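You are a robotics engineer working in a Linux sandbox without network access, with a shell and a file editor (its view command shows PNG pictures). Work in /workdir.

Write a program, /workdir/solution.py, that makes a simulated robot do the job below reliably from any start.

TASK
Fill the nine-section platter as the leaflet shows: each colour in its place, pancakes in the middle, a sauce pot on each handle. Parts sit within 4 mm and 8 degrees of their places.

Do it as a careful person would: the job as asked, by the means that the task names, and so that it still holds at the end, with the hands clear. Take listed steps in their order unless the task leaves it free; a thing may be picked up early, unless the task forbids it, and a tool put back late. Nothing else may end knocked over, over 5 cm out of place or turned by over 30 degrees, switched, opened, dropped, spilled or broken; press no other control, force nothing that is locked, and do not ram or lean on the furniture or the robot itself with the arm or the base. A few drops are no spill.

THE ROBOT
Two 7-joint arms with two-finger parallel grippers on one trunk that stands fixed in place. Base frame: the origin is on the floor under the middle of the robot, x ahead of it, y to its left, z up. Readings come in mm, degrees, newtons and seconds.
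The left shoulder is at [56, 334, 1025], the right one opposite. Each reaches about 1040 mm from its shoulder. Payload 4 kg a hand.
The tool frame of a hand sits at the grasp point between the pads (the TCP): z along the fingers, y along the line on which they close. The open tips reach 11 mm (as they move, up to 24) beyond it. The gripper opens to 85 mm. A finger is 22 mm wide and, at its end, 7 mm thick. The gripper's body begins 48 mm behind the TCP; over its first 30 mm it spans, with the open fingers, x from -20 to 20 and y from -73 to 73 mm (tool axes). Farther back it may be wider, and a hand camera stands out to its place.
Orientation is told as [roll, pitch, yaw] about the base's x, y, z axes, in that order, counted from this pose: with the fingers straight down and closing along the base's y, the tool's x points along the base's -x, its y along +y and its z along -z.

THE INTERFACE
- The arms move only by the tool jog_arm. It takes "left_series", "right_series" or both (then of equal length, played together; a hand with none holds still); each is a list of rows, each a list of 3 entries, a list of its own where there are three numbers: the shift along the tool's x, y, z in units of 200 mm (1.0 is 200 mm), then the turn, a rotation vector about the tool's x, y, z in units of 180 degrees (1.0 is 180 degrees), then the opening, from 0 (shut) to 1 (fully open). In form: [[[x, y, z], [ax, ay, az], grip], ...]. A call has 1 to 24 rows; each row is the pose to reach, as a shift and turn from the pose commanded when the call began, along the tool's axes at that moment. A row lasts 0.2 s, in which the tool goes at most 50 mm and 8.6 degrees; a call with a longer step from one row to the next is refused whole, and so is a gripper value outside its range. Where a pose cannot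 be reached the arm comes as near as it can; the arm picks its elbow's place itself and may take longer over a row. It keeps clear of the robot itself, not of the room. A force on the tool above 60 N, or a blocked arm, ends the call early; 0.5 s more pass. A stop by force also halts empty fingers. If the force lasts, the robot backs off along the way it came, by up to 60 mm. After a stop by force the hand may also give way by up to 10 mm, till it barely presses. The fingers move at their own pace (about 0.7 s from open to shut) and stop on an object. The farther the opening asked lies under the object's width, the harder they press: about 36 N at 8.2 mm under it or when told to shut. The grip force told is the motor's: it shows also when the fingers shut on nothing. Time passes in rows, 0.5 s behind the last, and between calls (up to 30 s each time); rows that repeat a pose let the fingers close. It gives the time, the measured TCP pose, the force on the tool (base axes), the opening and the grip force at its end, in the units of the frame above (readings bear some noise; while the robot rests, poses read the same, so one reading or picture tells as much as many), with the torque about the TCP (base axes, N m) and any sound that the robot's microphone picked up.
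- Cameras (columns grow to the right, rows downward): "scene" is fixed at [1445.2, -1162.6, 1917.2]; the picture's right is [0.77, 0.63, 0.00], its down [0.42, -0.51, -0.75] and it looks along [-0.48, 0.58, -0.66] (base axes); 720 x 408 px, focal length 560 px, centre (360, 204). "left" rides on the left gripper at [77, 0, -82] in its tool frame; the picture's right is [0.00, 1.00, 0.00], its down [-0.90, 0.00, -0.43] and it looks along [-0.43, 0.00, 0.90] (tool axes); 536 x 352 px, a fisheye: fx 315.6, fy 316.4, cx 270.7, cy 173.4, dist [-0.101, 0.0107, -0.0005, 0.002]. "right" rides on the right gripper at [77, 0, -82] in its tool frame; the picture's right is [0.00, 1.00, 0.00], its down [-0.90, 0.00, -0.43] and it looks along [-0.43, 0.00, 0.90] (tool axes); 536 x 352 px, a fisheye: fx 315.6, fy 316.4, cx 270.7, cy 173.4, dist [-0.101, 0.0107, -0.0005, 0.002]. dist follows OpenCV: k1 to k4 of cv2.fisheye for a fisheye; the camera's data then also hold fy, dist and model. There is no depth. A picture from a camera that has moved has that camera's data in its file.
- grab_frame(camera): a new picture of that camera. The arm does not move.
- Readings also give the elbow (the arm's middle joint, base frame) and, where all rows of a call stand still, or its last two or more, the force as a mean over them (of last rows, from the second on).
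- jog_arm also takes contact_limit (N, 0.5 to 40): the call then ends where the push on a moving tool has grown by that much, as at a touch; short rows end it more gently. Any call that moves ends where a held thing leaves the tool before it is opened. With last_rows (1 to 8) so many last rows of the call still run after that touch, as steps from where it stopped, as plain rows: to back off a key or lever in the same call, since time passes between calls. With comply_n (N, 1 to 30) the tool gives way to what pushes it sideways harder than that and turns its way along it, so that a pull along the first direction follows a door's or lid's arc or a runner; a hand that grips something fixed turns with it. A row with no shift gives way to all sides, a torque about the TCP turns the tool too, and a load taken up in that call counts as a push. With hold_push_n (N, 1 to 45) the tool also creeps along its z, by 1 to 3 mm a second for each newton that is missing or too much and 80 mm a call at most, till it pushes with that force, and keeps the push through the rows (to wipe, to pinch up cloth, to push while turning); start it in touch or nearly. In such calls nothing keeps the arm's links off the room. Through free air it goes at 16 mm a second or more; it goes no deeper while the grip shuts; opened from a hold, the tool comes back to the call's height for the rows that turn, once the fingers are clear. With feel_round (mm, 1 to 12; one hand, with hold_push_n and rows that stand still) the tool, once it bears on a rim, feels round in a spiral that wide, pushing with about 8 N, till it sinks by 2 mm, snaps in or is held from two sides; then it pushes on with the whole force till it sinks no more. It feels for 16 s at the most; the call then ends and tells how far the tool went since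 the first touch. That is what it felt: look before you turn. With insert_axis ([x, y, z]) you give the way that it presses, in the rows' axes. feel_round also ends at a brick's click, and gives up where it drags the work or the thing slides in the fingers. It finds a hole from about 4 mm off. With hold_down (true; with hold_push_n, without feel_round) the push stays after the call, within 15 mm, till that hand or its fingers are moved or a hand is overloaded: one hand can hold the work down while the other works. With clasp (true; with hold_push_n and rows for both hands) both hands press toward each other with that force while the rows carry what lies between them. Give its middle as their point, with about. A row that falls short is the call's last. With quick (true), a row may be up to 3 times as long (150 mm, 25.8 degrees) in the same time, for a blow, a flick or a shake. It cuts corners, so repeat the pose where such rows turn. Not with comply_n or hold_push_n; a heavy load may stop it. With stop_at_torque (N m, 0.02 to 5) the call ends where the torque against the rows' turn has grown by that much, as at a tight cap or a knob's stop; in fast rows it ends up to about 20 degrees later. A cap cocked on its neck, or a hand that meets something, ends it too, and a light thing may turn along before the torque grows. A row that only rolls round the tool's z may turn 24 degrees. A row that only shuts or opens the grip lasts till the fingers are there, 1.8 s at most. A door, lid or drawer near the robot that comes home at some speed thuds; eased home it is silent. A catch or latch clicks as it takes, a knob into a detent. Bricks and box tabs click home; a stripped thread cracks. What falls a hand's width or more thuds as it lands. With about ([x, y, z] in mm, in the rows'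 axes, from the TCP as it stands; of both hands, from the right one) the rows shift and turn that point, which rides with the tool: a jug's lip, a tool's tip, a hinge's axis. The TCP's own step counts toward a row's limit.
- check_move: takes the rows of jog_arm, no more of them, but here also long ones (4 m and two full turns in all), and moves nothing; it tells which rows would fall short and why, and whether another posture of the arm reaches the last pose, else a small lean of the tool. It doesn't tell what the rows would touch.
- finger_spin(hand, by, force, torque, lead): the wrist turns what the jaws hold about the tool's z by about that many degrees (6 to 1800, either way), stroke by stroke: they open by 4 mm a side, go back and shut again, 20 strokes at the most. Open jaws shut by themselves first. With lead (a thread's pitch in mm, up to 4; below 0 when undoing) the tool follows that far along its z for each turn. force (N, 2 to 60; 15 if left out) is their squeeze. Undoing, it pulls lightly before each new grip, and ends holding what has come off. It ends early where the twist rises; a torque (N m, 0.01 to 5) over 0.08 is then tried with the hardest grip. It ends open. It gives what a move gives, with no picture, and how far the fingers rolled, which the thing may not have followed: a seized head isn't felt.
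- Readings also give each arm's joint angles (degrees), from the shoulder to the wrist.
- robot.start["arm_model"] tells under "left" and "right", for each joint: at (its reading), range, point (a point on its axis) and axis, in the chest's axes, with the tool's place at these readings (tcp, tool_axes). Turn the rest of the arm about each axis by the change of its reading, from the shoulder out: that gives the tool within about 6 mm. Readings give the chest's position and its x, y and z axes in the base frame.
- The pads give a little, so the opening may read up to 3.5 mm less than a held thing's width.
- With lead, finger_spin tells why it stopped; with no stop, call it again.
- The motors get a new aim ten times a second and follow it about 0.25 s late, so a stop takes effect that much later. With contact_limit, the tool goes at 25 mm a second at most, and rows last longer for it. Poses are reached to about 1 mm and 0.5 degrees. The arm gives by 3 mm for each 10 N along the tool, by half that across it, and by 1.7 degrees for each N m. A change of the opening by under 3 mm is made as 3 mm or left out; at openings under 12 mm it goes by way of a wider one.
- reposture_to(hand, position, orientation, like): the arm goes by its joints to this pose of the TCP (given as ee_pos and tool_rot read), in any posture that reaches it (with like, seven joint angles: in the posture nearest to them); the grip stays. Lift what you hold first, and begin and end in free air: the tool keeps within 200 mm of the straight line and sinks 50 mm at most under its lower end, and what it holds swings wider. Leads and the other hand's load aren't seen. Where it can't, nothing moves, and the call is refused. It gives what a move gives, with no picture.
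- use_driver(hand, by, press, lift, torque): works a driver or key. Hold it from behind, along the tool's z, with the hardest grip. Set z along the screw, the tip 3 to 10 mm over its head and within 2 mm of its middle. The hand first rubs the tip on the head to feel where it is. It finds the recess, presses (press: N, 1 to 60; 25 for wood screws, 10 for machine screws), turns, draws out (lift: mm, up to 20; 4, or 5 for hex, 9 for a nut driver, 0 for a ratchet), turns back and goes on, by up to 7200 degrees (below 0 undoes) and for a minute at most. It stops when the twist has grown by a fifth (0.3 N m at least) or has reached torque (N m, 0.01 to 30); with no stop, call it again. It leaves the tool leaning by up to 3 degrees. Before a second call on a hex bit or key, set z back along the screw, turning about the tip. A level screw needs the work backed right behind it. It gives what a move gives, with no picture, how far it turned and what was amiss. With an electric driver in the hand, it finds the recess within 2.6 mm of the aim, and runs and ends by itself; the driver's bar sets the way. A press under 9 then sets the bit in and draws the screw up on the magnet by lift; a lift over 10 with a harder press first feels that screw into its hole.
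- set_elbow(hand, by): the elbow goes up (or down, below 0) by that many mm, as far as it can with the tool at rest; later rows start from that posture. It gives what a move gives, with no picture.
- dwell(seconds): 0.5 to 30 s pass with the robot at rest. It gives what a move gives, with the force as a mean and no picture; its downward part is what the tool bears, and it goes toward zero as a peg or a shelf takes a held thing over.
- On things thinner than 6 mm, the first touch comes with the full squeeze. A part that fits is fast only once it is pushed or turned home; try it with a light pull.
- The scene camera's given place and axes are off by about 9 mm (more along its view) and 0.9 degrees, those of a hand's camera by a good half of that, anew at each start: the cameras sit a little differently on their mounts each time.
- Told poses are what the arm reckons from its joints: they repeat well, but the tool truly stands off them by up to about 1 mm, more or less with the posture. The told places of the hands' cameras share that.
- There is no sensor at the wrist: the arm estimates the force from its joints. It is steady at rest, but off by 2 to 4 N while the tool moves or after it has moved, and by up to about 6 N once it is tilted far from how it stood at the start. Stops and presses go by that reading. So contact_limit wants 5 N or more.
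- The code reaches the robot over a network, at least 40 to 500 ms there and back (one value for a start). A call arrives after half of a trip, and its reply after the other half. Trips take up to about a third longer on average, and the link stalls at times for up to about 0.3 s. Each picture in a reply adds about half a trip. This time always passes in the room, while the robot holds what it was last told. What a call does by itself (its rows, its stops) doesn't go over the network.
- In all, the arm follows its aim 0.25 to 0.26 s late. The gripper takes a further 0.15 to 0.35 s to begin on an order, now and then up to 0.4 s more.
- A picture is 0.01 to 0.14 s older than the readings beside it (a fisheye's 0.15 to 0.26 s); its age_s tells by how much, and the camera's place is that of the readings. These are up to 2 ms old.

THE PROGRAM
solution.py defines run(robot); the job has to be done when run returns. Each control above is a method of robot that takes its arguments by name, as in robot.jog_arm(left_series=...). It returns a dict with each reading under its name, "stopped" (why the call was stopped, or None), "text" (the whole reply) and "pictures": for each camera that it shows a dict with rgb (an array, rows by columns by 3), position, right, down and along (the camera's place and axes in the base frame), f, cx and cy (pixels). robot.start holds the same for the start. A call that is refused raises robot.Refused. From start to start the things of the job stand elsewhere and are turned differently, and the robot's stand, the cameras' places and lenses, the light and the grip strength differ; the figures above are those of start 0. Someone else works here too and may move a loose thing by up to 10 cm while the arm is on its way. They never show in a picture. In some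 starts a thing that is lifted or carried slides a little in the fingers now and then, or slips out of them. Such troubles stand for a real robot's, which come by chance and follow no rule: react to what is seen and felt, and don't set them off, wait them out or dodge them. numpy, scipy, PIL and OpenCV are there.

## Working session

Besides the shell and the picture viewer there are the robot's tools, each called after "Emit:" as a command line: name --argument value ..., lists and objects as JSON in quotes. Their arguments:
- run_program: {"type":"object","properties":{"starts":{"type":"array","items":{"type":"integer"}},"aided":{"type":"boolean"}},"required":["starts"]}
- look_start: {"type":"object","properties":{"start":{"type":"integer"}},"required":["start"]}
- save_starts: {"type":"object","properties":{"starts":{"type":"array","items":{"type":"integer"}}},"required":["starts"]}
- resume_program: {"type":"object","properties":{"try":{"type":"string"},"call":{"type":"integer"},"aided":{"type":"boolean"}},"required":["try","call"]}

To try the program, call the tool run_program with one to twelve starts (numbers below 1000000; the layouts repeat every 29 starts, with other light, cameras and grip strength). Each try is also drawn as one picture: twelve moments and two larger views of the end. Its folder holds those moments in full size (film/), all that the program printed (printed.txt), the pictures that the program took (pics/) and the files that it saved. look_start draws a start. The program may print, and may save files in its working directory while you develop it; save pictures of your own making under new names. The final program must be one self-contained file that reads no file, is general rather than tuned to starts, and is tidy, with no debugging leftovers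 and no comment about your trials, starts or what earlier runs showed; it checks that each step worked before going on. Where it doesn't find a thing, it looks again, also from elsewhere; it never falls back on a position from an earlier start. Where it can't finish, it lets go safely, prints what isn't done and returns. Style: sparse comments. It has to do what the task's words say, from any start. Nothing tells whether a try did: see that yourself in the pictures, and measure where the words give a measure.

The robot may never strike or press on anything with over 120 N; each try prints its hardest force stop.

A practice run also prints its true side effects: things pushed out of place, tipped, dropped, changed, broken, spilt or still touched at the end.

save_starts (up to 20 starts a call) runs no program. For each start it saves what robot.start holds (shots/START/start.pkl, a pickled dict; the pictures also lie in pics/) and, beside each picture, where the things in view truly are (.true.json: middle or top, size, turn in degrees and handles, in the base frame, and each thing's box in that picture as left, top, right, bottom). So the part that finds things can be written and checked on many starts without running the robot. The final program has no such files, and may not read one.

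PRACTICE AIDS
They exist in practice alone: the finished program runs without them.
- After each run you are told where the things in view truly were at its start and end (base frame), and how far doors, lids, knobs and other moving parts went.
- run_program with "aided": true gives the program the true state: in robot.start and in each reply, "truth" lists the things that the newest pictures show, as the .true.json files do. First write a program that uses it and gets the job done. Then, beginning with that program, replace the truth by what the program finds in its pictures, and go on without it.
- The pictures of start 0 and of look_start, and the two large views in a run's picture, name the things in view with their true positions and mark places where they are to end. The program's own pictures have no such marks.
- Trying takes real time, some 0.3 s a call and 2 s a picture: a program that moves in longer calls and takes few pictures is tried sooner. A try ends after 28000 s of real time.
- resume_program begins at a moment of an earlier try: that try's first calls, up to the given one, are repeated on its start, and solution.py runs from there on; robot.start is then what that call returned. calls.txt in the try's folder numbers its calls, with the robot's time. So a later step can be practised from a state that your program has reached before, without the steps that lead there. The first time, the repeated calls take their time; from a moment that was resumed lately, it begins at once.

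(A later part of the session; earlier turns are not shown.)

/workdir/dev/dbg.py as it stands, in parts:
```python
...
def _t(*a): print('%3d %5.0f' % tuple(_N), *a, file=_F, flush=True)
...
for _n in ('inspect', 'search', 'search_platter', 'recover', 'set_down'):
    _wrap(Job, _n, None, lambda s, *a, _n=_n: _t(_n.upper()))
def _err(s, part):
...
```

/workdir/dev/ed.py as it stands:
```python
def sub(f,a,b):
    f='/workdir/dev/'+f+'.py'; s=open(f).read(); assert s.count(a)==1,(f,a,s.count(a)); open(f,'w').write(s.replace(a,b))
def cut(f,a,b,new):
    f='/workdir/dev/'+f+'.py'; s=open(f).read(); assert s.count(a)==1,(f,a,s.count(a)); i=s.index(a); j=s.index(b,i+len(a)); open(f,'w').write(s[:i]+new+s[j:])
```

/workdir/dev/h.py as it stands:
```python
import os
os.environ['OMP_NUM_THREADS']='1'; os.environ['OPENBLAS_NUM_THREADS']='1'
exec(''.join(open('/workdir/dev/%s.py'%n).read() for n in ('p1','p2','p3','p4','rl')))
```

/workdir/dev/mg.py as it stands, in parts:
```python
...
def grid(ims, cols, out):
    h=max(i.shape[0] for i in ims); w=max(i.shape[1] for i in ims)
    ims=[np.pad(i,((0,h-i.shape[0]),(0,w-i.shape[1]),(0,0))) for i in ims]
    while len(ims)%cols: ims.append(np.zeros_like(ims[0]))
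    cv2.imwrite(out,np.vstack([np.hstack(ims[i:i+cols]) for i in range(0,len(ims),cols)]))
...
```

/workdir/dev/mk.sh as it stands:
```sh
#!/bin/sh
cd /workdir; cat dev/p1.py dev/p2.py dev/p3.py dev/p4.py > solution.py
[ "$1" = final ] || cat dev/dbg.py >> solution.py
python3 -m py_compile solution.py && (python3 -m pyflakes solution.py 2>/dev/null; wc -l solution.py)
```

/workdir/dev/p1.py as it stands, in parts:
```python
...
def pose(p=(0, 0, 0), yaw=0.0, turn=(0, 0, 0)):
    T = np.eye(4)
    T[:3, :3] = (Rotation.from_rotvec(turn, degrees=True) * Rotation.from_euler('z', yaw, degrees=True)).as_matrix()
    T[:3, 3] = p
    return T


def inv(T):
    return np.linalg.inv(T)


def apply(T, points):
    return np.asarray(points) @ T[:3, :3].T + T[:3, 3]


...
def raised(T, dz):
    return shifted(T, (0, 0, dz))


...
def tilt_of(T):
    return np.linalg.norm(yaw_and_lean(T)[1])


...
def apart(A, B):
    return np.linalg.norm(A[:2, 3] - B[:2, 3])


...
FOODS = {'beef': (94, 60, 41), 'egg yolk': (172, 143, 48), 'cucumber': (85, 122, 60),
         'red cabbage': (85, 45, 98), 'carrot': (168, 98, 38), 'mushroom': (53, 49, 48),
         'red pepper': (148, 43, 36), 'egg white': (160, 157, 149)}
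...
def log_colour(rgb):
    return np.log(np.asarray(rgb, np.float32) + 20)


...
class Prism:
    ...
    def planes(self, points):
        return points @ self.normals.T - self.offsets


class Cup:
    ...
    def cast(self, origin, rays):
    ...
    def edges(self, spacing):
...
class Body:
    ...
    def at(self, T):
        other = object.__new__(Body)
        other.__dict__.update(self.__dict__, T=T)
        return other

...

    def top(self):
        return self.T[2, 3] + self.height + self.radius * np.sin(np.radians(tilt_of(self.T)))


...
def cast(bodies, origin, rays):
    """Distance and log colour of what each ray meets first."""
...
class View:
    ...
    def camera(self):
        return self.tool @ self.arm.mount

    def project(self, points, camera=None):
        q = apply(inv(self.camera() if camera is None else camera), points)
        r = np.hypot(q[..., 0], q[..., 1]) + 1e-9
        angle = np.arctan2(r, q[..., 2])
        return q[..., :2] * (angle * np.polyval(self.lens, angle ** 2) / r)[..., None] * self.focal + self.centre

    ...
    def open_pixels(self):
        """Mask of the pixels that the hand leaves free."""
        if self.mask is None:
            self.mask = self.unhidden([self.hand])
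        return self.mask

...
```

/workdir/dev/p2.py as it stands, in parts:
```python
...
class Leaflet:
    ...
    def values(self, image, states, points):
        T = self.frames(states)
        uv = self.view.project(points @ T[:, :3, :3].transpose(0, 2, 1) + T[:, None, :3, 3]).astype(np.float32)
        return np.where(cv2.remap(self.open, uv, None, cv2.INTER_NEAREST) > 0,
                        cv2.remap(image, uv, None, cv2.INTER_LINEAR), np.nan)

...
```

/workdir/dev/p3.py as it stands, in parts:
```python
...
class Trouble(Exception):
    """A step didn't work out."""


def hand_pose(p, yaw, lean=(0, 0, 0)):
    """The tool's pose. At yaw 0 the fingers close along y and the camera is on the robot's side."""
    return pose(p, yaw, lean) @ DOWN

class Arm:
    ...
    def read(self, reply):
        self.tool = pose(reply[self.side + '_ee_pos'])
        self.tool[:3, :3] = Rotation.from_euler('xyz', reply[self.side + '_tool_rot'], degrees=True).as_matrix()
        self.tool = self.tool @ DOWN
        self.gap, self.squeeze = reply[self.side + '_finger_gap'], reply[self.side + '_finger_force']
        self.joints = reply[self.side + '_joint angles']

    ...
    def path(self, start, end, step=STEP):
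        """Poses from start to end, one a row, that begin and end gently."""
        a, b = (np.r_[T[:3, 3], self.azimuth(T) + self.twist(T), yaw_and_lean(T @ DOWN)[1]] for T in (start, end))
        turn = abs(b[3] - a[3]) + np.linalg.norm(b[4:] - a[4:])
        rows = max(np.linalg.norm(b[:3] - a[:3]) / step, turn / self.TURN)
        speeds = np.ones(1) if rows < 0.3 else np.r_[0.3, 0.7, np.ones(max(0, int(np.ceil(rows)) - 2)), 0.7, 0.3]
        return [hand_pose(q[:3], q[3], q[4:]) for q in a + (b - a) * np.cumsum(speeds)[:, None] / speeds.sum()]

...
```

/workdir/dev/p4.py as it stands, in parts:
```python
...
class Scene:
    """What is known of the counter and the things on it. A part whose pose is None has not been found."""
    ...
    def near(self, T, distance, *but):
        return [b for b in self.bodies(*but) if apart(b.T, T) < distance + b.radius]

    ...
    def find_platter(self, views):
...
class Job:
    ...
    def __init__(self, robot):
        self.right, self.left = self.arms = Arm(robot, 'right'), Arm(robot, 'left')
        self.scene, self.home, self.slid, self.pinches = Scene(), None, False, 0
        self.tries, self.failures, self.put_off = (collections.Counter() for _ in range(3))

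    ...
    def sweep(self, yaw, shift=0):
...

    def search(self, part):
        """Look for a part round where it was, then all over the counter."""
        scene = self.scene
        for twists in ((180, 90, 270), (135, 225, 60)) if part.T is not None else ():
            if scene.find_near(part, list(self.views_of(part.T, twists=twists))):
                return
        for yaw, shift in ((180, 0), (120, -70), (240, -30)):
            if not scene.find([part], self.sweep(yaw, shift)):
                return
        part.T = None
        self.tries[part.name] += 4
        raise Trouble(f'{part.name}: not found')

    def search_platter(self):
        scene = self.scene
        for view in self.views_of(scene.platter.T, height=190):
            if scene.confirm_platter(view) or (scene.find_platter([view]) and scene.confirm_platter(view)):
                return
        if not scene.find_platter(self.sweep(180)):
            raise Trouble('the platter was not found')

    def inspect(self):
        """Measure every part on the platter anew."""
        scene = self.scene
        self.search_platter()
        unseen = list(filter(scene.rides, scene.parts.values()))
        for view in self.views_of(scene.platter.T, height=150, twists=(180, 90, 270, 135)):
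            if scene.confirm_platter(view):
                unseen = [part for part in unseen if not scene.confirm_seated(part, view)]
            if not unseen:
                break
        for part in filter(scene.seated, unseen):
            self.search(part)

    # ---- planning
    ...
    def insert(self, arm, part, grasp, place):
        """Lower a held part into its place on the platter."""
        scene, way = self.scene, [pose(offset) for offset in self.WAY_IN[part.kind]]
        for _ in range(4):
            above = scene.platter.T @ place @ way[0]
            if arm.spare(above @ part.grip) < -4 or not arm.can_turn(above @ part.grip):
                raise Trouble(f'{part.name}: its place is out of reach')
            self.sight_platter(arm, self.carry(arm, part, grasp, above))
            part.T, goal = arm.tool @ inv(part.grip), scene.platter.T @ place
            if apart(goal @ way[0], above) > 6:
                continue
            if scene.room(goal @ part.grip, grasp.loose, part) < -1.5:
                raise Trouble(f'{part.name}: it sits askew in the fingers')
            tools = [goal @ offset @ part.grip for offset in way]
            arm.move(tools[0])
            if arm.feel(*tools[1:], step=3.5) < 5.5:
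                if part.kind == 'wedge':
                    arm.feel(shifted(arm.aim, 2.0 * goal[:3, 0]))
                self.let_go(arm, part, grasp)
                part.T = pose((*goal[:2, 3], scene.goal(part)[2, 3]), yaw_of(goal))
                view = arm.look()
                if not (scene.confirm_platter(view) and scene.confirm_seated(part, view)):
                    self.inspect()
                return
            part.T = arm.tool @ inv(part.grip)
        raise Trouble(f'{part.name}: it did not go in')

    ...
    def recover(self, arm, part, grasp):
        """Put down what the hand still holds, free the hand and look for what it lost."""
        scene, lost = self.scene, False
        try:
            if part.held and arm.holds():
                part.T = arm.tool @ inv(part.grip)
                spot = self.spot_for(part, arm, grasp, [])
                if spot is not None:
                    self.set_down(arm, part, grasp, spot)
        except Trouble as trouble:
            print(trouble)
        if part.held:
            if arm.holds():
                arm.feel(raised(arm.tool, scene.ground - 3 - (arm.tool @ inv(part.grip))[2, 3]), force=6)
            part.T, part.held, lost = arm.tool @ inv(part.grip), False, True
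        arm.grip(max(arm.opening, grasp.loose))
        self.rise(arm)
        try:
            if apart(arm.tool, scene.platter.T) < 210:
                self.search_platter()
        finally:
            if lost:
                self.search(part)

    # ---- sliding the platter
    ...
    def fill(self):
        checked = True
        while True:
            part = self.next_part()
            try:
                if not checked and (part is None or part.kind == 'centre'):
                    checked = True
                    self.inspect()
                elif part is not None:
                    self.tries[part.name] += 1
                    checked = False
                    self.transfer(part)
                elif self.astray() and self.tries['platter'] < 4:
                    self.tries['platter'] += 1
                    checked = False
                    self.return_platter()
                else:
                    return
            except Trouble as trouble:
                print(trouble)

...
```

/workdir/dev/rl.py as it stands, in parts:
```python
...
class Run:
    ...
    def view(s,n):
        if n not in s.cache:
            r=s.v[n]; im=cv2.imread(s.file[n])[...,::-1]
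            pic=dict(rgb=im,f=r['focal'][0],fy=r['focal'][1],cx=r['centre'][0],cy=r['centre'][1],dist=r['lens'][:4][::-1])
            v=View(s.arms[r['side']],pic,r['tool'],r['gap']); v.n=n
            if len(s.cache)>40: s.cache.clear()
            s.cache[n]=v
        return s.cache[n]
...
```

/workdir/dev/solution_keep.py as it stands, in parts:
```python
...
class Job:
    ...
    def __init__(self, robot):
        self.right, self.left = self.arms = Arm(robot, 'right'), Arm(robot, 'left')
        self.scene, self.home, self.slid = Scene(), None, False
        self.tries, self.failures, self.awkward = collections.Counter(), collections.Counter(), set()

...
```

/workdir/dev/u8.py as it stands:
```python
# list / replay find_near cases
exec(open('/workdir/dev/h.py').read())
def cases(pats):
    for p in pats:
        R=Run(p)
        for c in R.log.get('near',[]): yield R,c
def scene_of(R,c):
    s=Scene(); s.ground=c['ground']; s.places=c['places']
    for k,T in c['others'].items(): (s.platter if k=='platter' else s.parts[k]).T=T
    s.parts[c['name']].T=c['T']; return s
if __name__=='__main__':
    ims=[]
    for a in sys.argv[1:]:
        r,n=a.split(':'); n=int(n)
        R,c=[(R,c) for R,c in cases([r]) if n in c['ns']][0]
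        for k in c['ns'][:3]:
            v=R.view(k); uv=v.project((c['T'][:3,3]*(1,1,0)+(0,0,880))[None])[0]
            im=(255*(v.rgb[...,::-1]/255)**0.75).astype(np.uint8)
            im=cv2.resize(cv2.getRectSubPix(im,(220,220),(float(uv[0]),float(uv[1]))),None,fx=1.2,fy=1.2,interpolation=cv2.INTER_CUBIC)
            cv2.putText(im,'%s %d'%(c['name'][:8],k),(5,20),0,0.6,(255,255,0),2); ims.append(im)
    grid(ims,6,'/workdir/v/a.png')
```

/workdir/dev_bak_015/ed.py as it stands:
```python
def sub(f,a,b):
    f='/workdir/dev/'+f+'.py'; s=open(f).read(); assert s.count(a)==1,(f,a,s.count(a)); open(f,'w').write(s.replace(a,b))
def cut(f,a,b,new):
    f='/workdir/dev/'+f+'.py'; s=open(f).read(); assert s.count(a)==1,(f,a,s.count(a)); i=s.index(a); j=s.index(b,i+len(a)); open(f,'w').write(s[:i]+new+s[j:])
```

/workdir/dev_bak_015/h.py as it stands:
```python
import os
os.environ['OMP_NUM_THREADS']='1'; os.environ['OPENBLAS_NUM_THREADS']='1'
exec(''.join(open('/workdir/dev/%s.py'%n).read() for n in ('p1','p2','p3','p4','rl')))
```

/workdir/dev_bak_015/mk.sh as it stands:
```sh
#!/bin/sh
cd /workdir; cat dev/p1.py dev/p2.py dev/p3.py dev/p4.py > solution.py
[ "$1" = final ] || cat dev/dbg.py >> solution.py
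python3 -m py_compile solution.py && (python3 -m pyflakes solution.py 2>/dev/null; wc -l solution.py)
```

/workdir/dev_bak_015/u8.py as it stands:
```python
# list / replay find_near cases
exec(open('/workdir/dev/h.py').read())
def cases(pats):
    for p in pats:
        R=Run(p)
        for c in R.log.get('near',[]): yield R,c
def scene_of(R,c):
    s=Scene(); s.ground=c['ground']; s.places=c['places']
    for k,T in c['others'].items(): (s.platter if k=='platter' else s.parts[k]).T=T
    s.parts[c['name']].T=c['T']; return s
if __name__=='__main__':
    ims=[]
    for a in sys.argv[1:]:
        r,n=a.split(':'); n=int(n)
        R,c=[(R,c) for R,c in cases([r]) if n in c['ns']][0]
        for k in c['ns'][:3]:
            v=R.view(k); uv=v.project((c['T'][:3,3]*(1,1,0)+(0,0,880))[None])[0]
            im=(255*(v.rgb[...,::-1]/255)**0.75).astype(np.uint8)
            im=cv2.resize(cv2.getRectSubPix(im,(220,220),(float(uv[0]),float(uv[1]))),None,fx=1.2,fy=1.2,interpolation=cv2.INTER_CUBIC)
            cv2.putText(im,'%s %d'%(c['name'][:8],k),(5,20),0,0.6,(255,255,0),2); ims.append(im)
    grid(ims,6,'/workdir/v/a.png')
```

View /workdir/runs/017_start515/film.png

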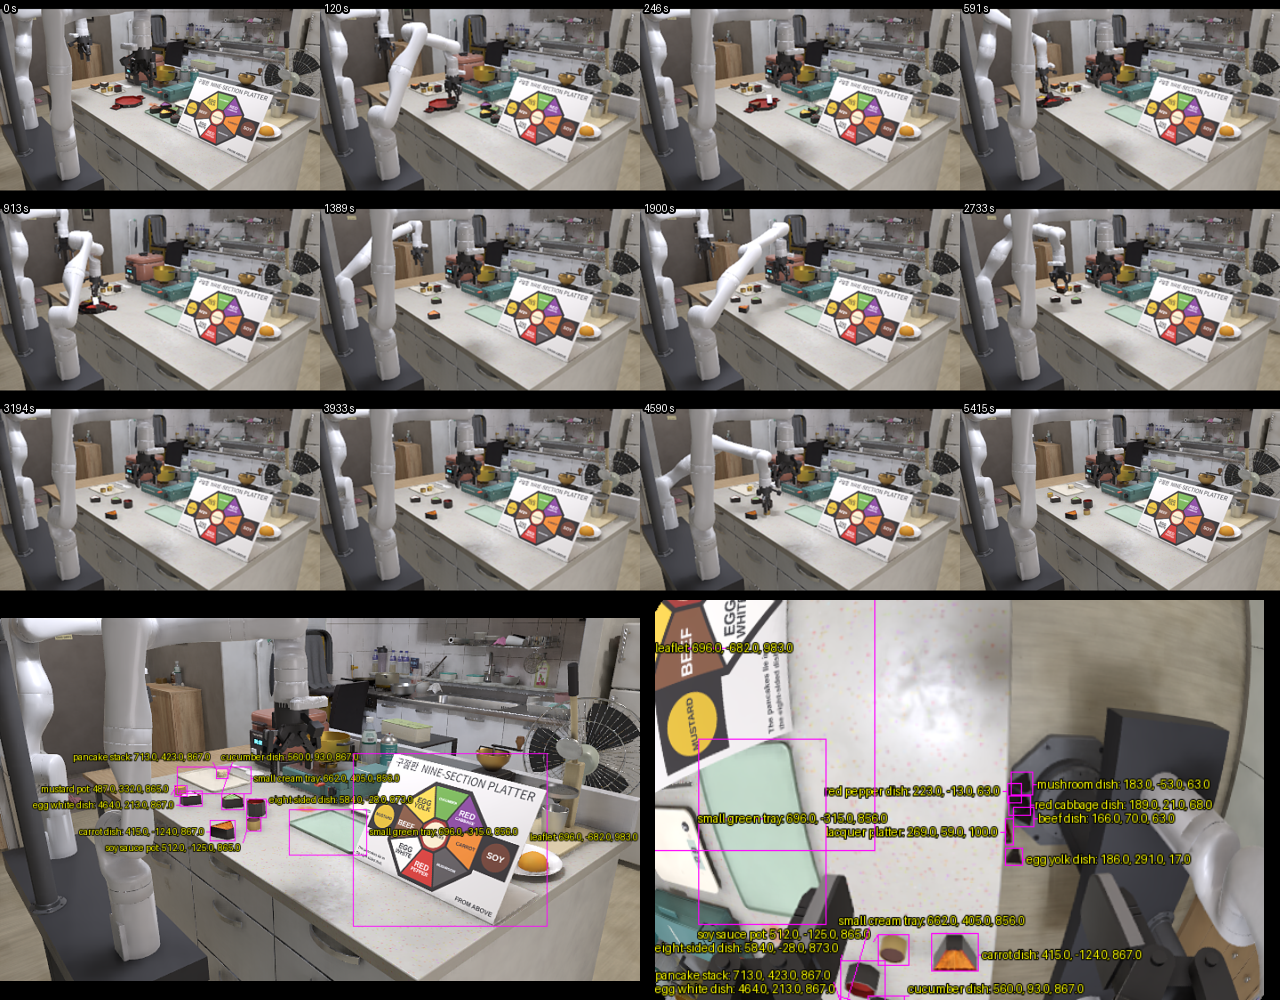

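```bash
cd /workdir; cat dev/u5.py; awk '$1>=66 && $1<=84 || $1>=170 && $1<=190' runs/017_start515/trace.txt | sed -E 's/ +/ /g; s/j3 [-0-9.]+ j7 [-0-9.]+//' | cut -c1-150; grep -E "fit platter  OK|find_platter True" runs/017_start515/trace.txt | awk '$1>170 && $1<600' | sed -E 's/ +/ /g' | awk '{print $1,$(NF-3),$(NF-2),$(NF-1)}' | awk '{x=substr($2,2)+0; if ((x-px)^2+($3-py)^2>9) print; px=x; py=$3}' | tr '\n' ';'
```

```text
exec(open('/workdir/dev/h.py').read())
R=Run(sys.argv[1]); ims=[]
for a in sys.argv[2:]:
    n=int(a); v=R.view(n)
    im=v.rgb[...,::-1]; im=(255*(im/255)**0.8).astype(np.uint8).copy()
    cv2.putText(im,str(n),(5,25),0,0.8,(255,255,0),2); ims.append(im)
grid(ims,2 if len(ims)<5 else 3,'/workdir/v/a.png')
 66 143 r jog (739.5 -219.6 920.1|90.7 t0.1) gap 68.9 0.1 F [-1.2, -0.1, 0.7]  
 67 145 r jog 7.0 (739.1 -219.3 893.4|90.7 t0.1) gap 68.9 0.1 F [-0.1, 0.4, 0.6]  
 68 145 look r 68
 68 145 fit red cabbage OK q0.88 n176 d [ 0. -0.3 0.5] [ 0.1 -0. 0. ] (739.0 -219.8 854.1|0.5 t0.1)
 69 147 r jog (739.1 -219.4 893.6|90.7 t0.1) gap 56.8 26.0 F [-0.6, 0.4, 3.2]  
 70 150 r jog 15 (739.0 -219.4 940.7|90.7 t0.1) gap 56.8 25.1 F [-1.5, -0.6, 0.4]  
 71 153 r jog (608.9 61.5 941.3|147.2 t0.4) gap 51.2 0.0 F [-1.3, -0.5, 0.4]  stopped in row 11 (right hand): the held thing left the tool; is now the
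 71 153 TROUBLE what the right hand held slipped out
 71 153 RECOVER
 72 154 r jog (608.9 61.3 941.0|147.2 t0.4) gap 64.1 0.0 F [-1.3, -0.6, 0.5]  
 73 156 r jog (609.2 61.5 959.9|147.2 t0.4) gap 64.1 0.1 F [-1.0, -0.4, -0.2]  
 73 156 SEARCH_PLATTER
 74 160 r jog (399.8 -479.8 1140.7|90.0 t0.1) gap 64.1 0.1 F [-1.3, 0.3, 0.6]  
 75 165 l jog (570.3 15.6 1038.8|148.5 t0.2) gap 85.1 0.0 F [-1.4, 0.3, 1.0]  
 76 165 look l 76
 76 165 fit platter OK q0.93 n298 d [-0.5 -0.4 0.1] [-0. 0. -0.1] (571.2 15.5 850.2|14.1 t0.0)
 76 165 SEARCH
 77 166 l jog (609.5 60.9 1019.9|153.8 t0.1) gap 85.1 0.0 F [-1.2, -0.6, 0.0]  
 78 166 look l 78
 79 170 l jog (608.5 60.3 1019.8|63.8 t0.1) gap 85.1 0.0 F [-1.5, -0.6, 0.4]  
 80 170 look l 80
 81 172 l set (608.6 60.2 1019.8|63.8 t0.1) gap 85.1 0.0 F [-1.3, -0.7, 0.8]  
 82 175 l jog (608.8 59.9 1019.8|157.7 t0.3) gap 85.1 0.1 F [-2.5, -0.4, 0.5]  
 83 178 l jog (609.4 61.4 1019.9|-116.2 t0.1) gap 85.1 0.1 F [-1.4, -0.7, 0.3]  
 84 178 look l 84
 84 178 find_near red cabbage False (609.1 60.5 901.9|57.0 t0.2)
170 346 r jog (555.8 75.7 943.6|-166.0 t0.4) gap 56.3 25.7 F [1.5, -3.2, 2.3]  
171 346 look r 171
171 346 fit cucumber HELD OK q0.75 n124 d [-0.4 -0. -0.2] [0. 0.2 0.1] (555.5 75.7 904.8|104.2 t0.3)
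171 346 fit cucumber HELD OK q0.75 n125 d [-0.5 0.1 -0.2] [0.1 0.3 0.2] (555.4 75.5 904.7|104.3 t0.4)
171 346 fit platter FAIL q0.13 n161 d [0.5 0.3 0. ] [-0. -0. -0.1] (571.7 16.2 850.0|13.9 t0.0)
171 346 find_platter True (566.8 59.1 850.0|26.2 t0.0)
171 346 fit platter OK q0.90 n197 d [ 0. -0. 0.] [-0. 0. -0.] (566.8 59.0 850.0|26.2 t0.0)
172 348 r jog (538.9 116.4 942.1|-153.7 t0.7) gap 56.3 25.0 F [0.3, -1.8, 1.4]  
173 348 look r 173
173 348 fit cucumber HELD OK q0.76 n123 d [-0. -0.1 0.2] [0.1 0. 0.2] (538.5 116.5 903.5|116.6 t0.3)
173 348 fit cucumber HELD OK q0.77 n124 d [-0.1 0. 0.2] [0.3 0.1 0.3] (538.4 116.4 903.5|116.8 t0.4)
173 348 fit platter FAIL q0.15 n156 d [-0.7 0.4 -0.3] [0. 0. 0.3] (566.0 59.0 849.7|26.5 t0.0)
173 348 find_platter True (552.2 103.8 850.1|38.7 t0.0)
173 348 fit platter OK q0.89 n197 d [ 0. -0. 0.] [-0. 0. -0.] (552.2 103.8 850.1|38.7 t0.0)
174 351 r jog (512.0 153.5 941.5|-141.5 t0.9) gap 56.3 25.5 F [0.3, -0.8, -0.3]  
175 351 look r 175
175 351 fit cucumber HELD OK q0.82 n125 d [ 0. 0.1 -0.1] [0.1 0.1 0. ] (511.6 153.7 902.9|128.8 t0.2)
175 351 fit cucumber HELD OK q0.82 n126 d [-0. 0.3 -0.2] [0.3 0.2 0.1] (511.5 153.5 902.7|129.0 t0.1)
175 351 fit platter FAIL q0.09 n154 d [ 0.5 0.7 -0.2] [ 0. -0. 0.1] (552.1 104.7 850.0|38.8 t0.0)
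175 351 find_platter True (512.1 144.7 850.1|32.8 t0.0)
175 351 fit platter OK q0.85 n217 d [ 0. -0. 0.] [-0. -0. 0.] (512.2 144.6 850.1|32.8 t0.0)
176 353 r jog (479.2 198.0 946.0|-147.9 t1.2) gap 56.3 25.2 F [0.5, -1.8, 4.1]  
177 353 look r 177
177 353 fit cucumber HELD FAIL q0.45 n123 d [-0.2 -0.5 -0.2] [-0.1 0.1 0.1] (479.5 198.5 907.2|122.6 t0.5)
177 353 fit cucumber HELD OK q0.83 n122 d [ 0.3 -3. 1.2] [-7.3 -0.4 0.1] (481.4 200.2 908.6|122.5 t7.7)
177 353 fit platter FAIL q0.13 n160 d [-0.1 0.3 -0.1] [ 0. -0. -0.1] (511.9 144.8 850.0|32.7 t0.0)
177 353 find_platter True (477.3 174.3 848.7|18.7 t0.0)
177 353 fit platter OK q0.83 n227 d [-0. 0. 0.1] [-0. 0. 0.] (477.3 174.3 848.8|18.7 t0.0)
177 353 TROUBLE cucumber: it did not go in
177 353 RECOVER
177 353 SET_DOWN
178 356 r jog (609.8 67.2 938.7|149.6 t7.1) gap 56.3 25.9 F [-1.9, -0.7, -0.8]  
179 356 look r 179
179 356 fit cucumber HELD OK q0.87 n105 d [-0. 0.1 -0.1] [-0.1 -0.1 0.1] (608.1 68.3 901.1|60.2 t0.2)
179 356 fit cucumber HELD OK q0.89 n104 d [-0. 0.1 -0.2] [-0.3 -0.3 -0. ] (608.1 68.3 901.0|60.0 t0.3)
180 358 r jog (609.2 66.3 896.9|149.6 t7.1) gap 56.3 25.1 F [-1.5, -0.1, -0.3]  
181 360 r jog 6 (609.5 67.6 888.5|149.6 t7.1) gap 56.3 25.2 F [-1.3, -0.3, 2.2]  stopped in row 5 (right hand): the force on the tool changed by as mu
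182 361 r jog (609.5 67.6 888.4|149.6 t7.1) gap 63.6 0.1 F [-1.5, -0.4, 1.6]  
183 363 r jog (609.4 67.8 959.4|149.6 t6.5) gap 63.6 0.1 F [-0.9, -1.1, 0.7]  
184 364 r jog (609.3 67.8 959.3|149.6 t6.5) gap 63.6 0.0 F [-1.0, -1.0, 0.7]  
184 364 SEARCH_PLATTER
185 369 r jog (401.0 -481.0 1139.8|90.0 t0.1) gap 63.6 0.0 F [-1.3, 0.3, 0.7]  
186 370 l set (400.0 479.2 1139.5|90.1 t0.4) gap 85.1 0.0 F [-0.7, 0.2, 0.7]  
187 373 l jog (476.8 173.9 1039.5|159.6 t0.1) gap 85.1 0.0 F [-0.8, 0.5, 0.4]  
188 373 look l 188
188 373 fit platter FAIL q0.36 n297 d [1.7 3.3 0.3] [ 0. -0. -0.1] (477.8 178.0 849.1|18.6 t0.0)
188 373 find_platter True (471.1 183.8 850.3|14.7 t0.0)
188 373 fit platter OK q0.94 n295 d [-0. -0. 0.] [-0. 0. -0.] (471.1 183.8 850.3|14.7 t0.0)
188 373 PLAN mushroom right exact (0.0 0.0 39.2|-90.0 t0.0) c0 from (652.7 -411.5 852.7|-3.2 t0.1) spot None cpu 31
189 377 l jog (400.5 480.8 1139.8|89.9 t0.1) gap 85.1 0.1 F [-1.5, -0.7, -0.5]  
190 378 r set (401.0 -480.9 1139.8|90.1 t0.1) gap 63.6 0.1 F [-0.3, 0.9, 0.7]  
171 (566.8 59.1 850.0|26.2;173 (552.2 103.8 850.1|38.7;175 (512.1 144.7 850.1|32.8;177 (477.3 174.3 848.7|18.7;188 (471.1 183.8 850.3|14.7;234 (424.8 242.4 850.8|-6.6;278 (425.5 225.1 850.8|-9.3;311 (426.0 210.3 850.7|-11.2;320 (425.6 195.7 850.7|-13.0;346 (424.5 182.0 851.2|-16.1;355 (422.5 165.1 848.2|-18.1;364 (423.2 168.3 850.0|-18.9;389 (421.8 154.4 850.5|-21.7;414 (419.2 140.7 850.5|-24.9;449 (416.3 127.2 851.0|-28.3;458 (411.6 114.5 851.1|-32.0;493 (405.9 102.5 850.6|-36.3;512 (399.6 89.2 850.2|-40.7;521 (393.0 78.1 852.0|-44.1;562 (384.5 66.6 851.2|-48.0;
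```

```bash
cd /workdir; python3 dev/u5.py 017_start515 $(grep "look" runs/017_start515/trace.txt | awk '$1>=72 && $1<=84 {print $1}' | head -4) $(grep "look" runs/017_start515/trace.txt | awk '$1>=171 && $1<=180 {print $1}' | head -2)
```

```text
(no output)
```

View /workdir/v/a.png

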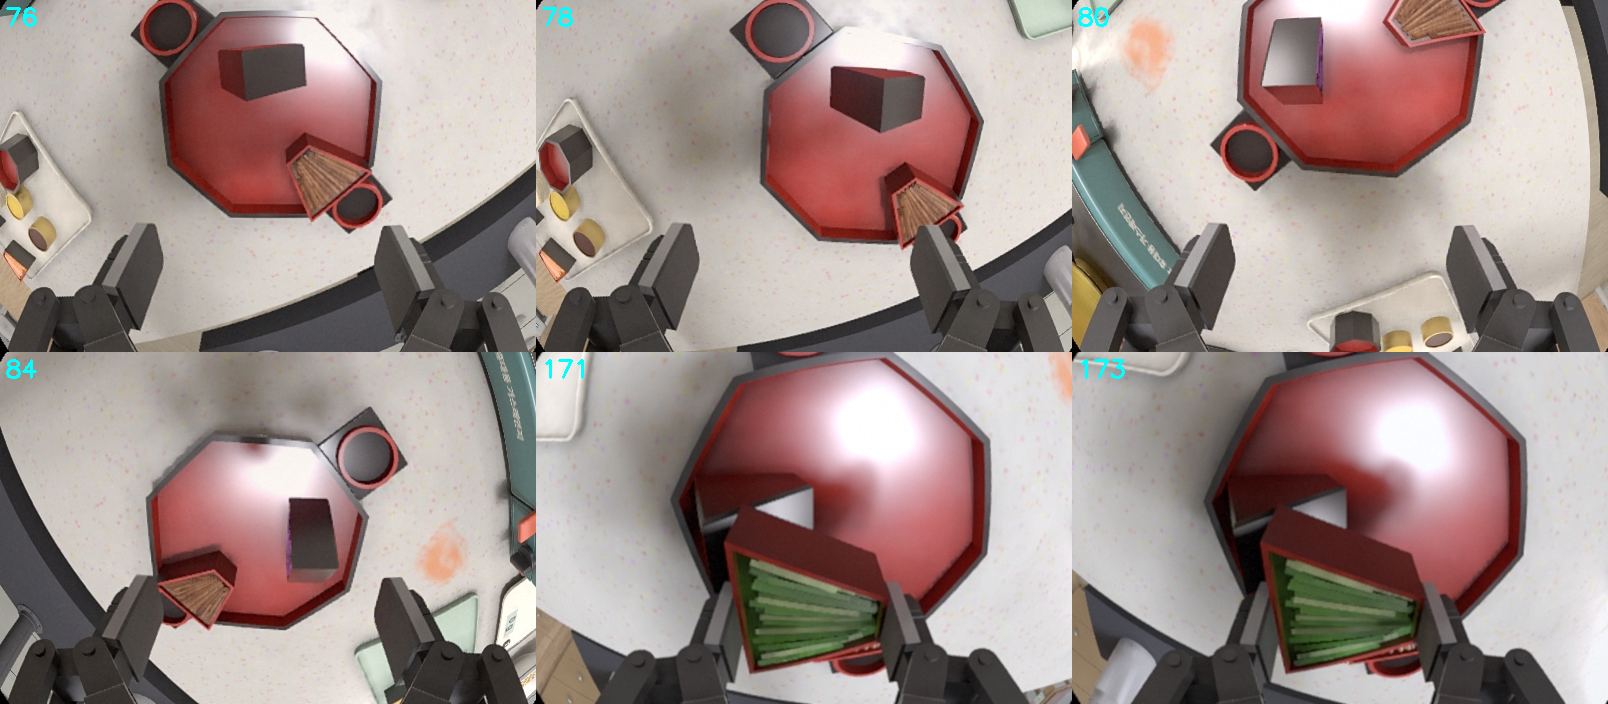

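```bash
cd /workdir; cat > /tmp/e4.py <<'E'
import sys; sys.path.insert(0,'/workdir/dev')
from ed import *
sub('p3','''    """A step didn't work out."""
''','''    """A step didn't work out."""


class Stuck(Trouble):
    """Going on could do harm."""
''')
sub('p4',"""        if not scene.find_platter(self.sweep(180)):
            raise Trouble('the platter was not found')
""","""        if not any(scene.find_platter(self.sweep(yaw, shift)) for yaw, shift in ((180, 0), (120, -70))):
            raise Stuck('the platter was not found')
""")
sub('p4',"""        part.T = None
        self.tries[part.name] += 4
""","""        part.T = None
        if fell:
            raise Stuck(f'{part.name}: not found after a fall, and it may lie in the way')
        self.tries[part.name] += 4
""")
sub('p4',"    def search(self, part):","    def search(self, part, fell=False):")
sub('p4',"""            if lost:
                self.search(part)
""","""            if lost:
                self.search(part, fell=True)
""")
sub('p4',"""        for part in filter(scene.seated, unseen):
            self.search(part)
""","""        for part in filter(scene.seated, unseen):
            self.search(part, fell=True)
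""")
sub('p4',"""            if apart(goal @ way[0], above) > 6:
                continue
""","""            if apart(goal @ way[0], above) > 6:
                if moved or self.shoves > 2:
                    raise Stuck('the platter keeps moving')
                moved, self.shoves = True, self.shoves + 1
                continue
""")
sub('p4',"        scene, way = self.scene, [pose(offset) for offset in self.WAY_IN[part.kind]]\n","        scene, way, moved = self.scene, [pose(offset) for offset in self.WAY_IN[part.kind]], False\n")
sub('p4',"self.scene, self.home, self.slid, self.pinches = Scene(), None, False, 0","self.scene, self.home, self.slid = Scene(), None, False\n        self.pinches = self.shoves = 0")
sub('p4',"""        checked = True
        while True:
""","""        checked, troubles = True, 0
        while True:
""")
sub('p4',"""                    return
            except Trouble as trouble:
                print(trouble)
""","""                    return
            except Trouble as trouble:
                troubles += 1
                if isinstance(trouble, Stuck) or troubles > 15:
                    raise
                print(trouble)
""")
sub('dbg',"lambda s, *a, _n=_n: _t(_n.upper())","lambda s, *a, _n=_n, **k: _t(_n.upper())")
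E
python3 /tmp/e4.py; dev/mk.sh 2>/dev/null; for d in runs/017_start{45,120,545}; do grep -E "TROUBLE|left the tool|SEARCH$|NONE|PLAN (eight|panc)|PLACED (eight|panc)| dwe " $d/trace.txt | sed -E 's/ +/ /g' | cut -c1-100; done; cat dev/inject.py; python3 - <<'E'
__name__='x'
exec(open('/workdir/dev/u8.py').read())
for R,c in cases(['014_start30','014_start60','014_start82','017_start515','017_start120','016_start515','015_start120','015_start394','015_start363']):
    if c['ns'][0]<500: print(os.path.basename(R.dir)[2:].replace('_start',':'),c['ns'][0],c['name'][:9],end=' | ')
E
```

```text
1742 solution.py
185 382 PLAN eight-sided dish left exact (1.2 0.0 53.4|0.0 t5.0) c2 from (734.8 197.2 854.7|-172.2 t
200 411 PLACED eight-sid [-0.3 0.1 -0.2] 0.2 True
200 411 PLAN pancakes left exact (0.0 0.0 34.2|0.0 t0.0) c0 from (721.7 313.1 854.4|-180.0 t0.0) spo
207 422 l dwe (721.9 312.2 889.6|179.7 t0.1) gap 40.7 3.8 F [-0.4, 0.6, 1.9] j3 13.1 j7 3.7 
215 436 PLACED pancakes [-0.1 1.2 -0.2] 0.0 True
278 548 SEARCH
285 561 SEARCH
294 584 SEARCH
314 631 PLAN pancakes right exact (1.6 0.0 40.0|0.0 t5.0) c22 from (662.9 -63.3 885.5|-97.4 t0.0) sp
325 652 r dwe (662.0 -62.9 924.5|-97.7 t5.2) gap 41.6 4.3 F [0.6, -0.9, 3.3] j3 4.6 j7 63.1 
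333 665 PLACED pancakes [-0.1 1.4 -0.3] 0.0 True
177 392 PLAN eight-sided dish left exact (0.0 0.0 52.5|0.0 t0.0) c0 from (734.6 278.3 854.7|160.1 t0
192 425 PLACED eight-sid [-0.5 -0.1 -0.3] 0.0 True
192 425 PLAN pancakes left exact (0.0 0.0 34.2|0.0 t0.0) c0 from (736.7 362.9 853.4|180.0 t0.0) spot
199 438 l dwe (736.6 363.1 887.7|-179.9 t0.3) gap 41.6 0.8 F [-0.6, 1.8, -2.5] j3 7.6 j7 5.0 
200 439 l jog 15 (736.4 363.1 889.7|-179.9 t0.3) gap 41.6 1.0 F [-1.6, 0.9, -2.3] j3 7.6 j7 5.0 stop
208 454 PLACED pancakes [-0.8 0.9 -0.2] 0.0 True
229 494 l jog 15 (632.5 361.5 962.1|-179.9 t12.2) gap 37.1 0.1 F [-1.3, 0.9, -2.1] j3 7.2 j7 7.8 sto
229 494 TROUBLE what the left hand held slipped out
230 495 SEARCH
194 398 PLAN eight-sided dish left exact (1.2 0.0 53.4|0.0 t5.0) c2 from (739.3 247.2 854.2|-170.9 t
208 421 PLACED eight-sid [-0.2 -0. 0.4] -0.0 True
208 421 PLAN pancakes left exact (0.0 0.0 34.2|0.0 t0.0) c0 from (720.5 361.4 854.1|180.0 t0.0) spot
214 431 l jog (720.5 360.9 888.4|-179.9 t0.3) gap 41.7 0.3 F [-1.5, 0.0, 0.6] j3 8.8 j7 5.8 stopped 
216 434 l dwe (720.6 360.9 888.3|-179.9 t0.2) gap 42.0 1.0 F [-1.6, 0.0, 0.9] j3 8.8 j7 5.8 
224 448 PLACED pancakes [-0.8 -0.8 -0.1] 0.0 True


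# ======== practice only: let parts fall near the end of their way
import sys as _sys
_rng = np.random.default_rng(); _dropped = set(); _move = Arm.move
def _mv(self, *targets):
    fr = _sys._getframe(1)
    if fr.f_code.co_name == 'carry' and _sys._getframe(2).f_code.co_name == 'insert':
        part, grasp = fr.f_locals['part'], fr.f_locals['grasp']
        if part.name not in _dropped and np.linalg.norm(self.tool[:2, 3] - targets[-1][:2, 3]) > 150:
            _dropped.add(part.name)
            if _rng.random() < 0.6:
                poses = [T for a, b in zip((self.aim,) + targets, targets) for T in self.path(a, b, 6)]
                back = _rng.uniform(5, 120)
                k = max(i for i, T in enumerate(poses) if apart(T, targets[-1]) > back)
                _move(self, poses[k]); self.grip(grasp.width + 4); self.grip(grasp.shut)
                _t('INJECTED', part.name, 'back %.0f' % back)
                raise Trouble('injected drop')
    return _move(self, *targets)
Arm.move = _mv
4:30 95 egg yolk | 4:30 104 egg yolk | 4:30 180 cucumber | 4:30 188 cucumber | 4:30 267 mushroom | 4:30 274 mushroom | 4:30 353 red peppe | 4:30 360 red peppe | 4:30 439 carrot | 4:30 480 egg white | 4:30 493 cucumber | 4:60 68 beef | 4:60 118 red cabba | 4:60 176 egg yolk | 4:60 220 cucumber | 4:60 259 mushroom | 4:60 267 mushroom | 4:60 335 red peppe | 4:60 374 carrot | 4:60 460 eight-sid | 4:82 104 egg yolk | 4:82 157 red peppe | 4:82 210 egg white | 4:82 436 red peppe | 7:515 78 red cabba | 7:515 86 red cabba | 7:120 232 soy | 6:515 202 pancakes | 5:120 78 red cabba | 5:120 252 eight-sid | 5:120 279 mustard | 5:120 286 mustard | 5:120 347 mustard | 5:120 400 eight-sid | 5:120 432 eight-sid | 5:394 222 pancakes | 5:394 326 eight-sid | 5:394 353 eight-sid | 5:363 236 mustard |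 5:363 283 eight-sid | 5:363 311 eight-sid | 
```

```bash
cd /workdir; cat > dev/fall.py <<'E'
def rests(part):
    """How a part can lie on level ground, in groups by how far it is from upright."""
    normals = part.cups[0].outer.normals[:-2]
    groups = [[(0, 0, -1)], normals[::2], [normals[1], (0, 0, 1)]] if part.kind == 'wedge' else [
        [(0, 0, -1)], normals[:1], [(0, 0, 1)]]

    def lying_on(normal):
        T = np.eye(4)
        T[:3, :3] = Rotation.align_vectors([(0, 0, -1)], [normal])[0].as_matrix()
        T[:3, 3] = -T[:3, 2] * part.height / 2
        return raised(T, -part.at(T).foot())

    return [[lying_on(normal) for normal in group] for group in groups]


def turned_over(part, T):
    """The pose in which the part fills the same room with its top and bottom changed round."""
    return T @ pose((0, 0, part.height + part.cups[0].outer.z0), turn=(180, 0, 0))


class Traces:
    """The edges in a view that the known things don't account for, by their direction."""
    BINS = 8

    def __init__(self, view, others, middle):
        self.view, self.origin = view, view.camera()[:3, 3]
        self.slope = view.project(middle + np.eye(3)) - view.project(middle)
        h, w = view.rgb.shape[:2]
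        uv = np.stack(np.meshgrid(np.arange(0.5, w, 2), np.arange(0.5, h, 2)), -1)
        depth, foreseen = (a.reshape(*uv.shape[:2], -1).repeat(2, 0).repeat(2, 1)[:h, :w]
                           for a in cast(others, *view.rays(uv.reshape(-1, 2))))
        self.depth = np.where(view.open_pixels() > 0, depth[..., 0], 0)
        shreds = np.any([(foreseen == log_colour(food)).all(2) for food in FOODS.values()], 0)

        known = np.zeros((self.BINS, h, w), np.uint8)
        for body in others:
            points = apply(body.T, body.points)
            pixels, bins, shown = self.place(points, body.tangents @ body.T[:3, :3].T)
            for k in (-1, 0, 1):
                known[(bins[shown] + k) % self.BINS, pixels[shown, 1], pixels[shown, 0]] = 1
        colour = cv2.GaussianBlur(log_colour(view.rgb), (0, 0), 0.9)
        gy, gx = np.gradient(colour - 0.6 * colour.mean(2, keepdims=True), axis=(0, 1))
        self.strength = np.zeros((self.BINS, h, w), np.float32)
        for k, angle in enumerate(np.arange(self.BINS) * np.pi / self.BINS):
            c, s = np.float32([np.cos(angle), np.sin(angle)])
            r = np.linalg.norm(gy * c - gx * s, axis=2) - 1.2 * np.linalg.norm(gx * c + gy * s, axis=2)
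            r = np.clip(r / np.where(shreds, 0.09, 0.035) - 0.2, 0, 1) - 0.3
            self.strength[k] = np.where(cv2.dilate(known[k], np.ones((9, 9))) > 0, np.minimum(r, 0.1), r)

    def place(self, points, tangents):
        """The pixels of edge points, their direction bins, and whether they would show."""
        uv, along = self.view.project(points), tangents @ self.slope
        pixels = np.clip(uv + 0.5, 0, np.array(self.depth.shape[::-1]) - 1).astype(int)
        bins = np.rint(np.arctan2(along[..., 1], along[..., 0]) * self.BINS / np.pi).astype(int) % self.BINS
        away = np.linalg.norm(points - self.origin, axis=-1)
        return pixels, bins, self.depth[pixels[..., 1], pixels[..., 0]] > away - 8

    def widened(self, width):
        return np.array([cv2.blur(cv2.dilate(r, np.ones((width, width))), (width, width)) for r in self.strength])


def fallen_poses(part, views, others, ground):
    """Poses, however tilted, in which the part would rest on what is there and account for stray edges."""
    middle, random = np.r_[part.T[:2, 3], ground], np.random.default_rng(0)
    traces = [Traces(view, others, middle + (0, 0, 30)) for view in views]
    cells = np.stack(np.meshgrid(*[np.arange(-200, 201, 2.0)] * 2, -1e5, indexing='ij'), -1).reshape(-1, 3)
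    rays = cells / np.linalg.norm(cells, axis=1)[:, None]
    relief = np.maximum(1e5 + cast(others, middle + (0, 0, 1e5), rays)[0] * rays[:, 2], 0).reshape(201, 201) + ground

    outer, core = part.cups[0].outer, np.array([0, 0, part.height / 2])
    bounds = np.abs(outer.planes(part.points)) < 0.01
    i = np.flatnonzero(bounds.sum(1) > 1)
    i = i[np.linspace(0, len(i) - 1, 48).astype(int)]
    local, tangents, bounds = part.points[i] - core, part.tangents[i], bounds[i].T.astype(float)

    def clearance(points):
        cell = np.clip((points[..., :2] - middle[:2]) / 2 + 100.5, 0, 200).astype(int)
        return (points[..., 2] - relief[cell[..., 0], cell[..., 1]]).min(1)

    def scores(p, R, maps):
        points, along = local @ R.transpose(0, 2, 1) + p[:, None], tangents @ R.transpose(0, 2, 1)
        total = -0.02 * np.maximum(np.abs(clearance(points) - 3) - 6, 0)
        for trace, strength in zip(traces, maps):
            pixels, bins, shown = trace.place(points, along)
            facing = np.einsum('ni,nij->nj', trace.origin - p, R) @ outer.normals.T > outer.offsets - outer.normals @ core
            total += (strength[bins, pixels[..., 1], pixels[..., 0]] * (shown & (facing @ bounds > 0))).mean(1) / len(maps)
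        return total

    def shaken(R, angle):
        return Rotation.from_rotvec(random.normal(0, angle, (len(R), 3)), degrees=True).as_matrix() @ R

    n, lying = 100000, np.array([T[:3, :3] for group in rests(part) for T in group])
    R = Rotation.from_euler('z', random.uniform(0, 360, (n, 1)), degrees=True).as_matrix() @ random.choice(lying, n)
    R[::2] = shaken(R[::2], 30)
    p = middle + random.normal(0, (38, 38, 0), (n, 3))
    p[:, 2] += 2 - clearance(local @ R.transpose(0, 2, 1) + p[:, None])
    for width, keep, brood, shift in ((11, 1000, 1, 0), (9, 300, 40, 4), (7, 100, 80, 3), (5, 40, 150, 2), (3, 40, 200, 1)):
        maps, p, R = [trace.widened(width) for trace in traces], p.repeat(brood, 0), R.repeat(brood, 0)
        p, R = p + random.normal(0, shift, p.shape), shaken(R, 2.2 * shift)
        score = np.concatenate([scores(p[k:k + 4000], R[k:k + 4000], maps) for k in range(0, len(p), 4000)])
        best = score.reshape(-1, brood).argmax(1) + np.arange(0, len(p), brood)
        best = best[np.argsort(-score[best])[:keep]]
        p, R, score = p[best], R[best], score[best]
    found = []
    for T, merit in zip(np.tile(np.eye(4), (len(p), 1, 1)), score):
        k = list(score).index(merit)
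        T[:3, :3], T[:3, 3] = R[k], p[k] - R[k] @ core
        if all(np.abs(outer.planes(apply(inv(other) @ T, local + core)).max(1)).mean() > 1.5 for other, _ in found):
            found.append((T, merit))
    return found
E
python3 - <<'E'
import sys; sys.path.insert(0,'/workdir/dev')
from ed import *
sub('p1',"""    def top(self):
        return self.T[2, 3] + self.height + self.radius * np.sin(np.radians(tilt_of(self.T)))
""","""    def corners(self):
        prisms = [cup.outer for cup in self.cups]
        return apply(self.T, [(*corner, z) for p in prisms for corner in p.polygon for z in (0, p.z1)])

    def top(self):
        return self.corners()[:, 2].max()

    def foot(self):
        return self.corners()[:, 2].min()
""")
E
cat > dev/u12.py <<'E'
__name__='x'
exec(open('/workdir/dev/u8.py').read())
exec(open('/workdir/dev/fall.py').read())
def wire(im,v,body,col,s,off):
    o=body.cups[0].outer; b=np.abs(o.planes(body.points))<0.01
    facing=o.normals@apply(inv(body.T),v.camera()[:3,3])>o.offsets
    for q in v.project(apply(body.T,body.points[(b.sum(1)>1)&(b@facing>0)])): cv2.circle(im,tuple(np.round((q-off)*s).astype(int)),1,col,-1)
def crop(v,T,W=190,s=1.05):
    uv=v.project(apply(T,[[0,0,17]]))[0]; im=(255*(v.rgb[...,::-1]/255)**0.7).astype(np.uint8)
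    return cv2.resize(cv2.getRectSubPix(im,(W,W),(float(uv[0]),float(uv[1]))),None,fx=s,fy=s,interpolation=cv2.INTER_CUBIC),s,uv-W/2+.5
def getcase(a):
    r,n=a.split(':')[:2],int(a.split(':')[2])
    return [(R,c) for R,c in cases(['01%s_start%s'%tuple(r)]) if n==c['ns'][0]][0]
if sys.argv[0].endswith('u12.py'):
  ims=[]
  for a in sys.argv[1:]:
    R,c=getcase(a); s=scene_of(R,c); part=s.parts[c['name']]; views=[R.view(n) for n in c['ns']]; others=s.near(part.T,200,part)
    t=time.time(); F=fallen_poses(part,views,others,s.ground)
    print(a,c['name'][:8],'%.0fs'%(time.time()-t),len(F),['%.2f t%.0f d%.0f'%(m,tilt_of(T),apart(T,part.T)) for T,m in F[:3]])
    for v in views[:2]:
        im,sc,off=crop(v,F[0][0]); wire(im,v,part.at(F[0][0]),(0,255,0),sc,off); cv2.putText(im,a+c['name'][:5],(2,12),0,0.45,(255,255,0),1); ims.append(im)
  grid(ims,8,'/workdir/v/a.png')
E
python3 dev/u12.py 7:515:78 4:30:95 4:30:180 4:30:267 4:30:353 4:30:439 4:60:68 4:60:118 4:60:176 4:60:220 4:60:259 4:60:335 4:60:374 4:82:104 4:82:157 4:82:210 7:120:232 6:515:202 5:120:78 5:394:222
```

```text
7:515:78 red cabb 6s 6 ['0.48 t88 d75', '0.38 t89 d59', '0.35 t88 d73']
4:30:95 egg yolk 6s 6 ['0.40 t90 d21', '0.39 t89 d56', '0.33 t90 d57']
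4:30:180 cucumber 6s 15 ['0.36 t164 d8', '0.34 t31 d13', '0.34 t14 d9']
4:30:267 mushroom 6s 5 ['0.42 t53 d9', '0.39 t51 d9', '0.36 t56 d8']
4:30:353 red pepp 6s 6 ['0.40 t87 d67', '0.39 t55 d40', '0.38 t91 d66']
4:30:439 carrot 6s 20 ['0.38 t18 d12', '0.37 t32 d18', '0.37 t32 d6']
4:60:68 beef 6s 9 ['0.41 t6 d37', '0.40 t174 d37', '0.39 t10 d34']
4:60:118 red cabb 6s 7 ['0.39 t8 d8', '0.39 t177 d11', '0.39 t3 d10']
4:60:176 egg yolk 6s 22 ['0.27 t151 d17', '0.25 t66 d20', '0.24 t66 d17']
4:60:220 cucumber 6s 8 ['0.40 t4 d30', '0.40 t174 d29', '0.39 t4 d31']
4:60:259 mushroom 6s 30 ['0.03 t106 d53', '0.03 t106 d52', '0.03 t7 d53']
4:60:335 red pepp 6s 16 ['0.29 t13 d5', '0.28 t10 d5', '0.27 t25 d7']
4:60:374 carrot 6s 6 ['0.44 t173 d17', '0.44 t7 d18', '0.40 t176 d16']
4:82:104 egg yolk 6s 6 ['0.41 t7 d8', '0.41 t5 d9', '0.41 t9 d10']
4:82:157 red pepp 6s 6 ['0.44 t5 d1', '0.41 t5 d2', '0.36 t11 d2']
4:82:210 egg whit 7s 1 ['0.50 t91 d12']
7:120:232 soy 6s 2 ['0.46 t2 d23', '0.45 t1 d24']
6:515:202 pancakes 6s 2 ['0.41 t172 d59', '0.40 t7 d63']
5:120:78 red cabb 6s 23 ['0.43 t166 d86', '0.42 t162 d87', '0.42 t158 d85']
5:394:222 pancakes 6s 3 ['0.23 t163 d49', '0.18 t80 d61', '0.18 t81 d57']
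```

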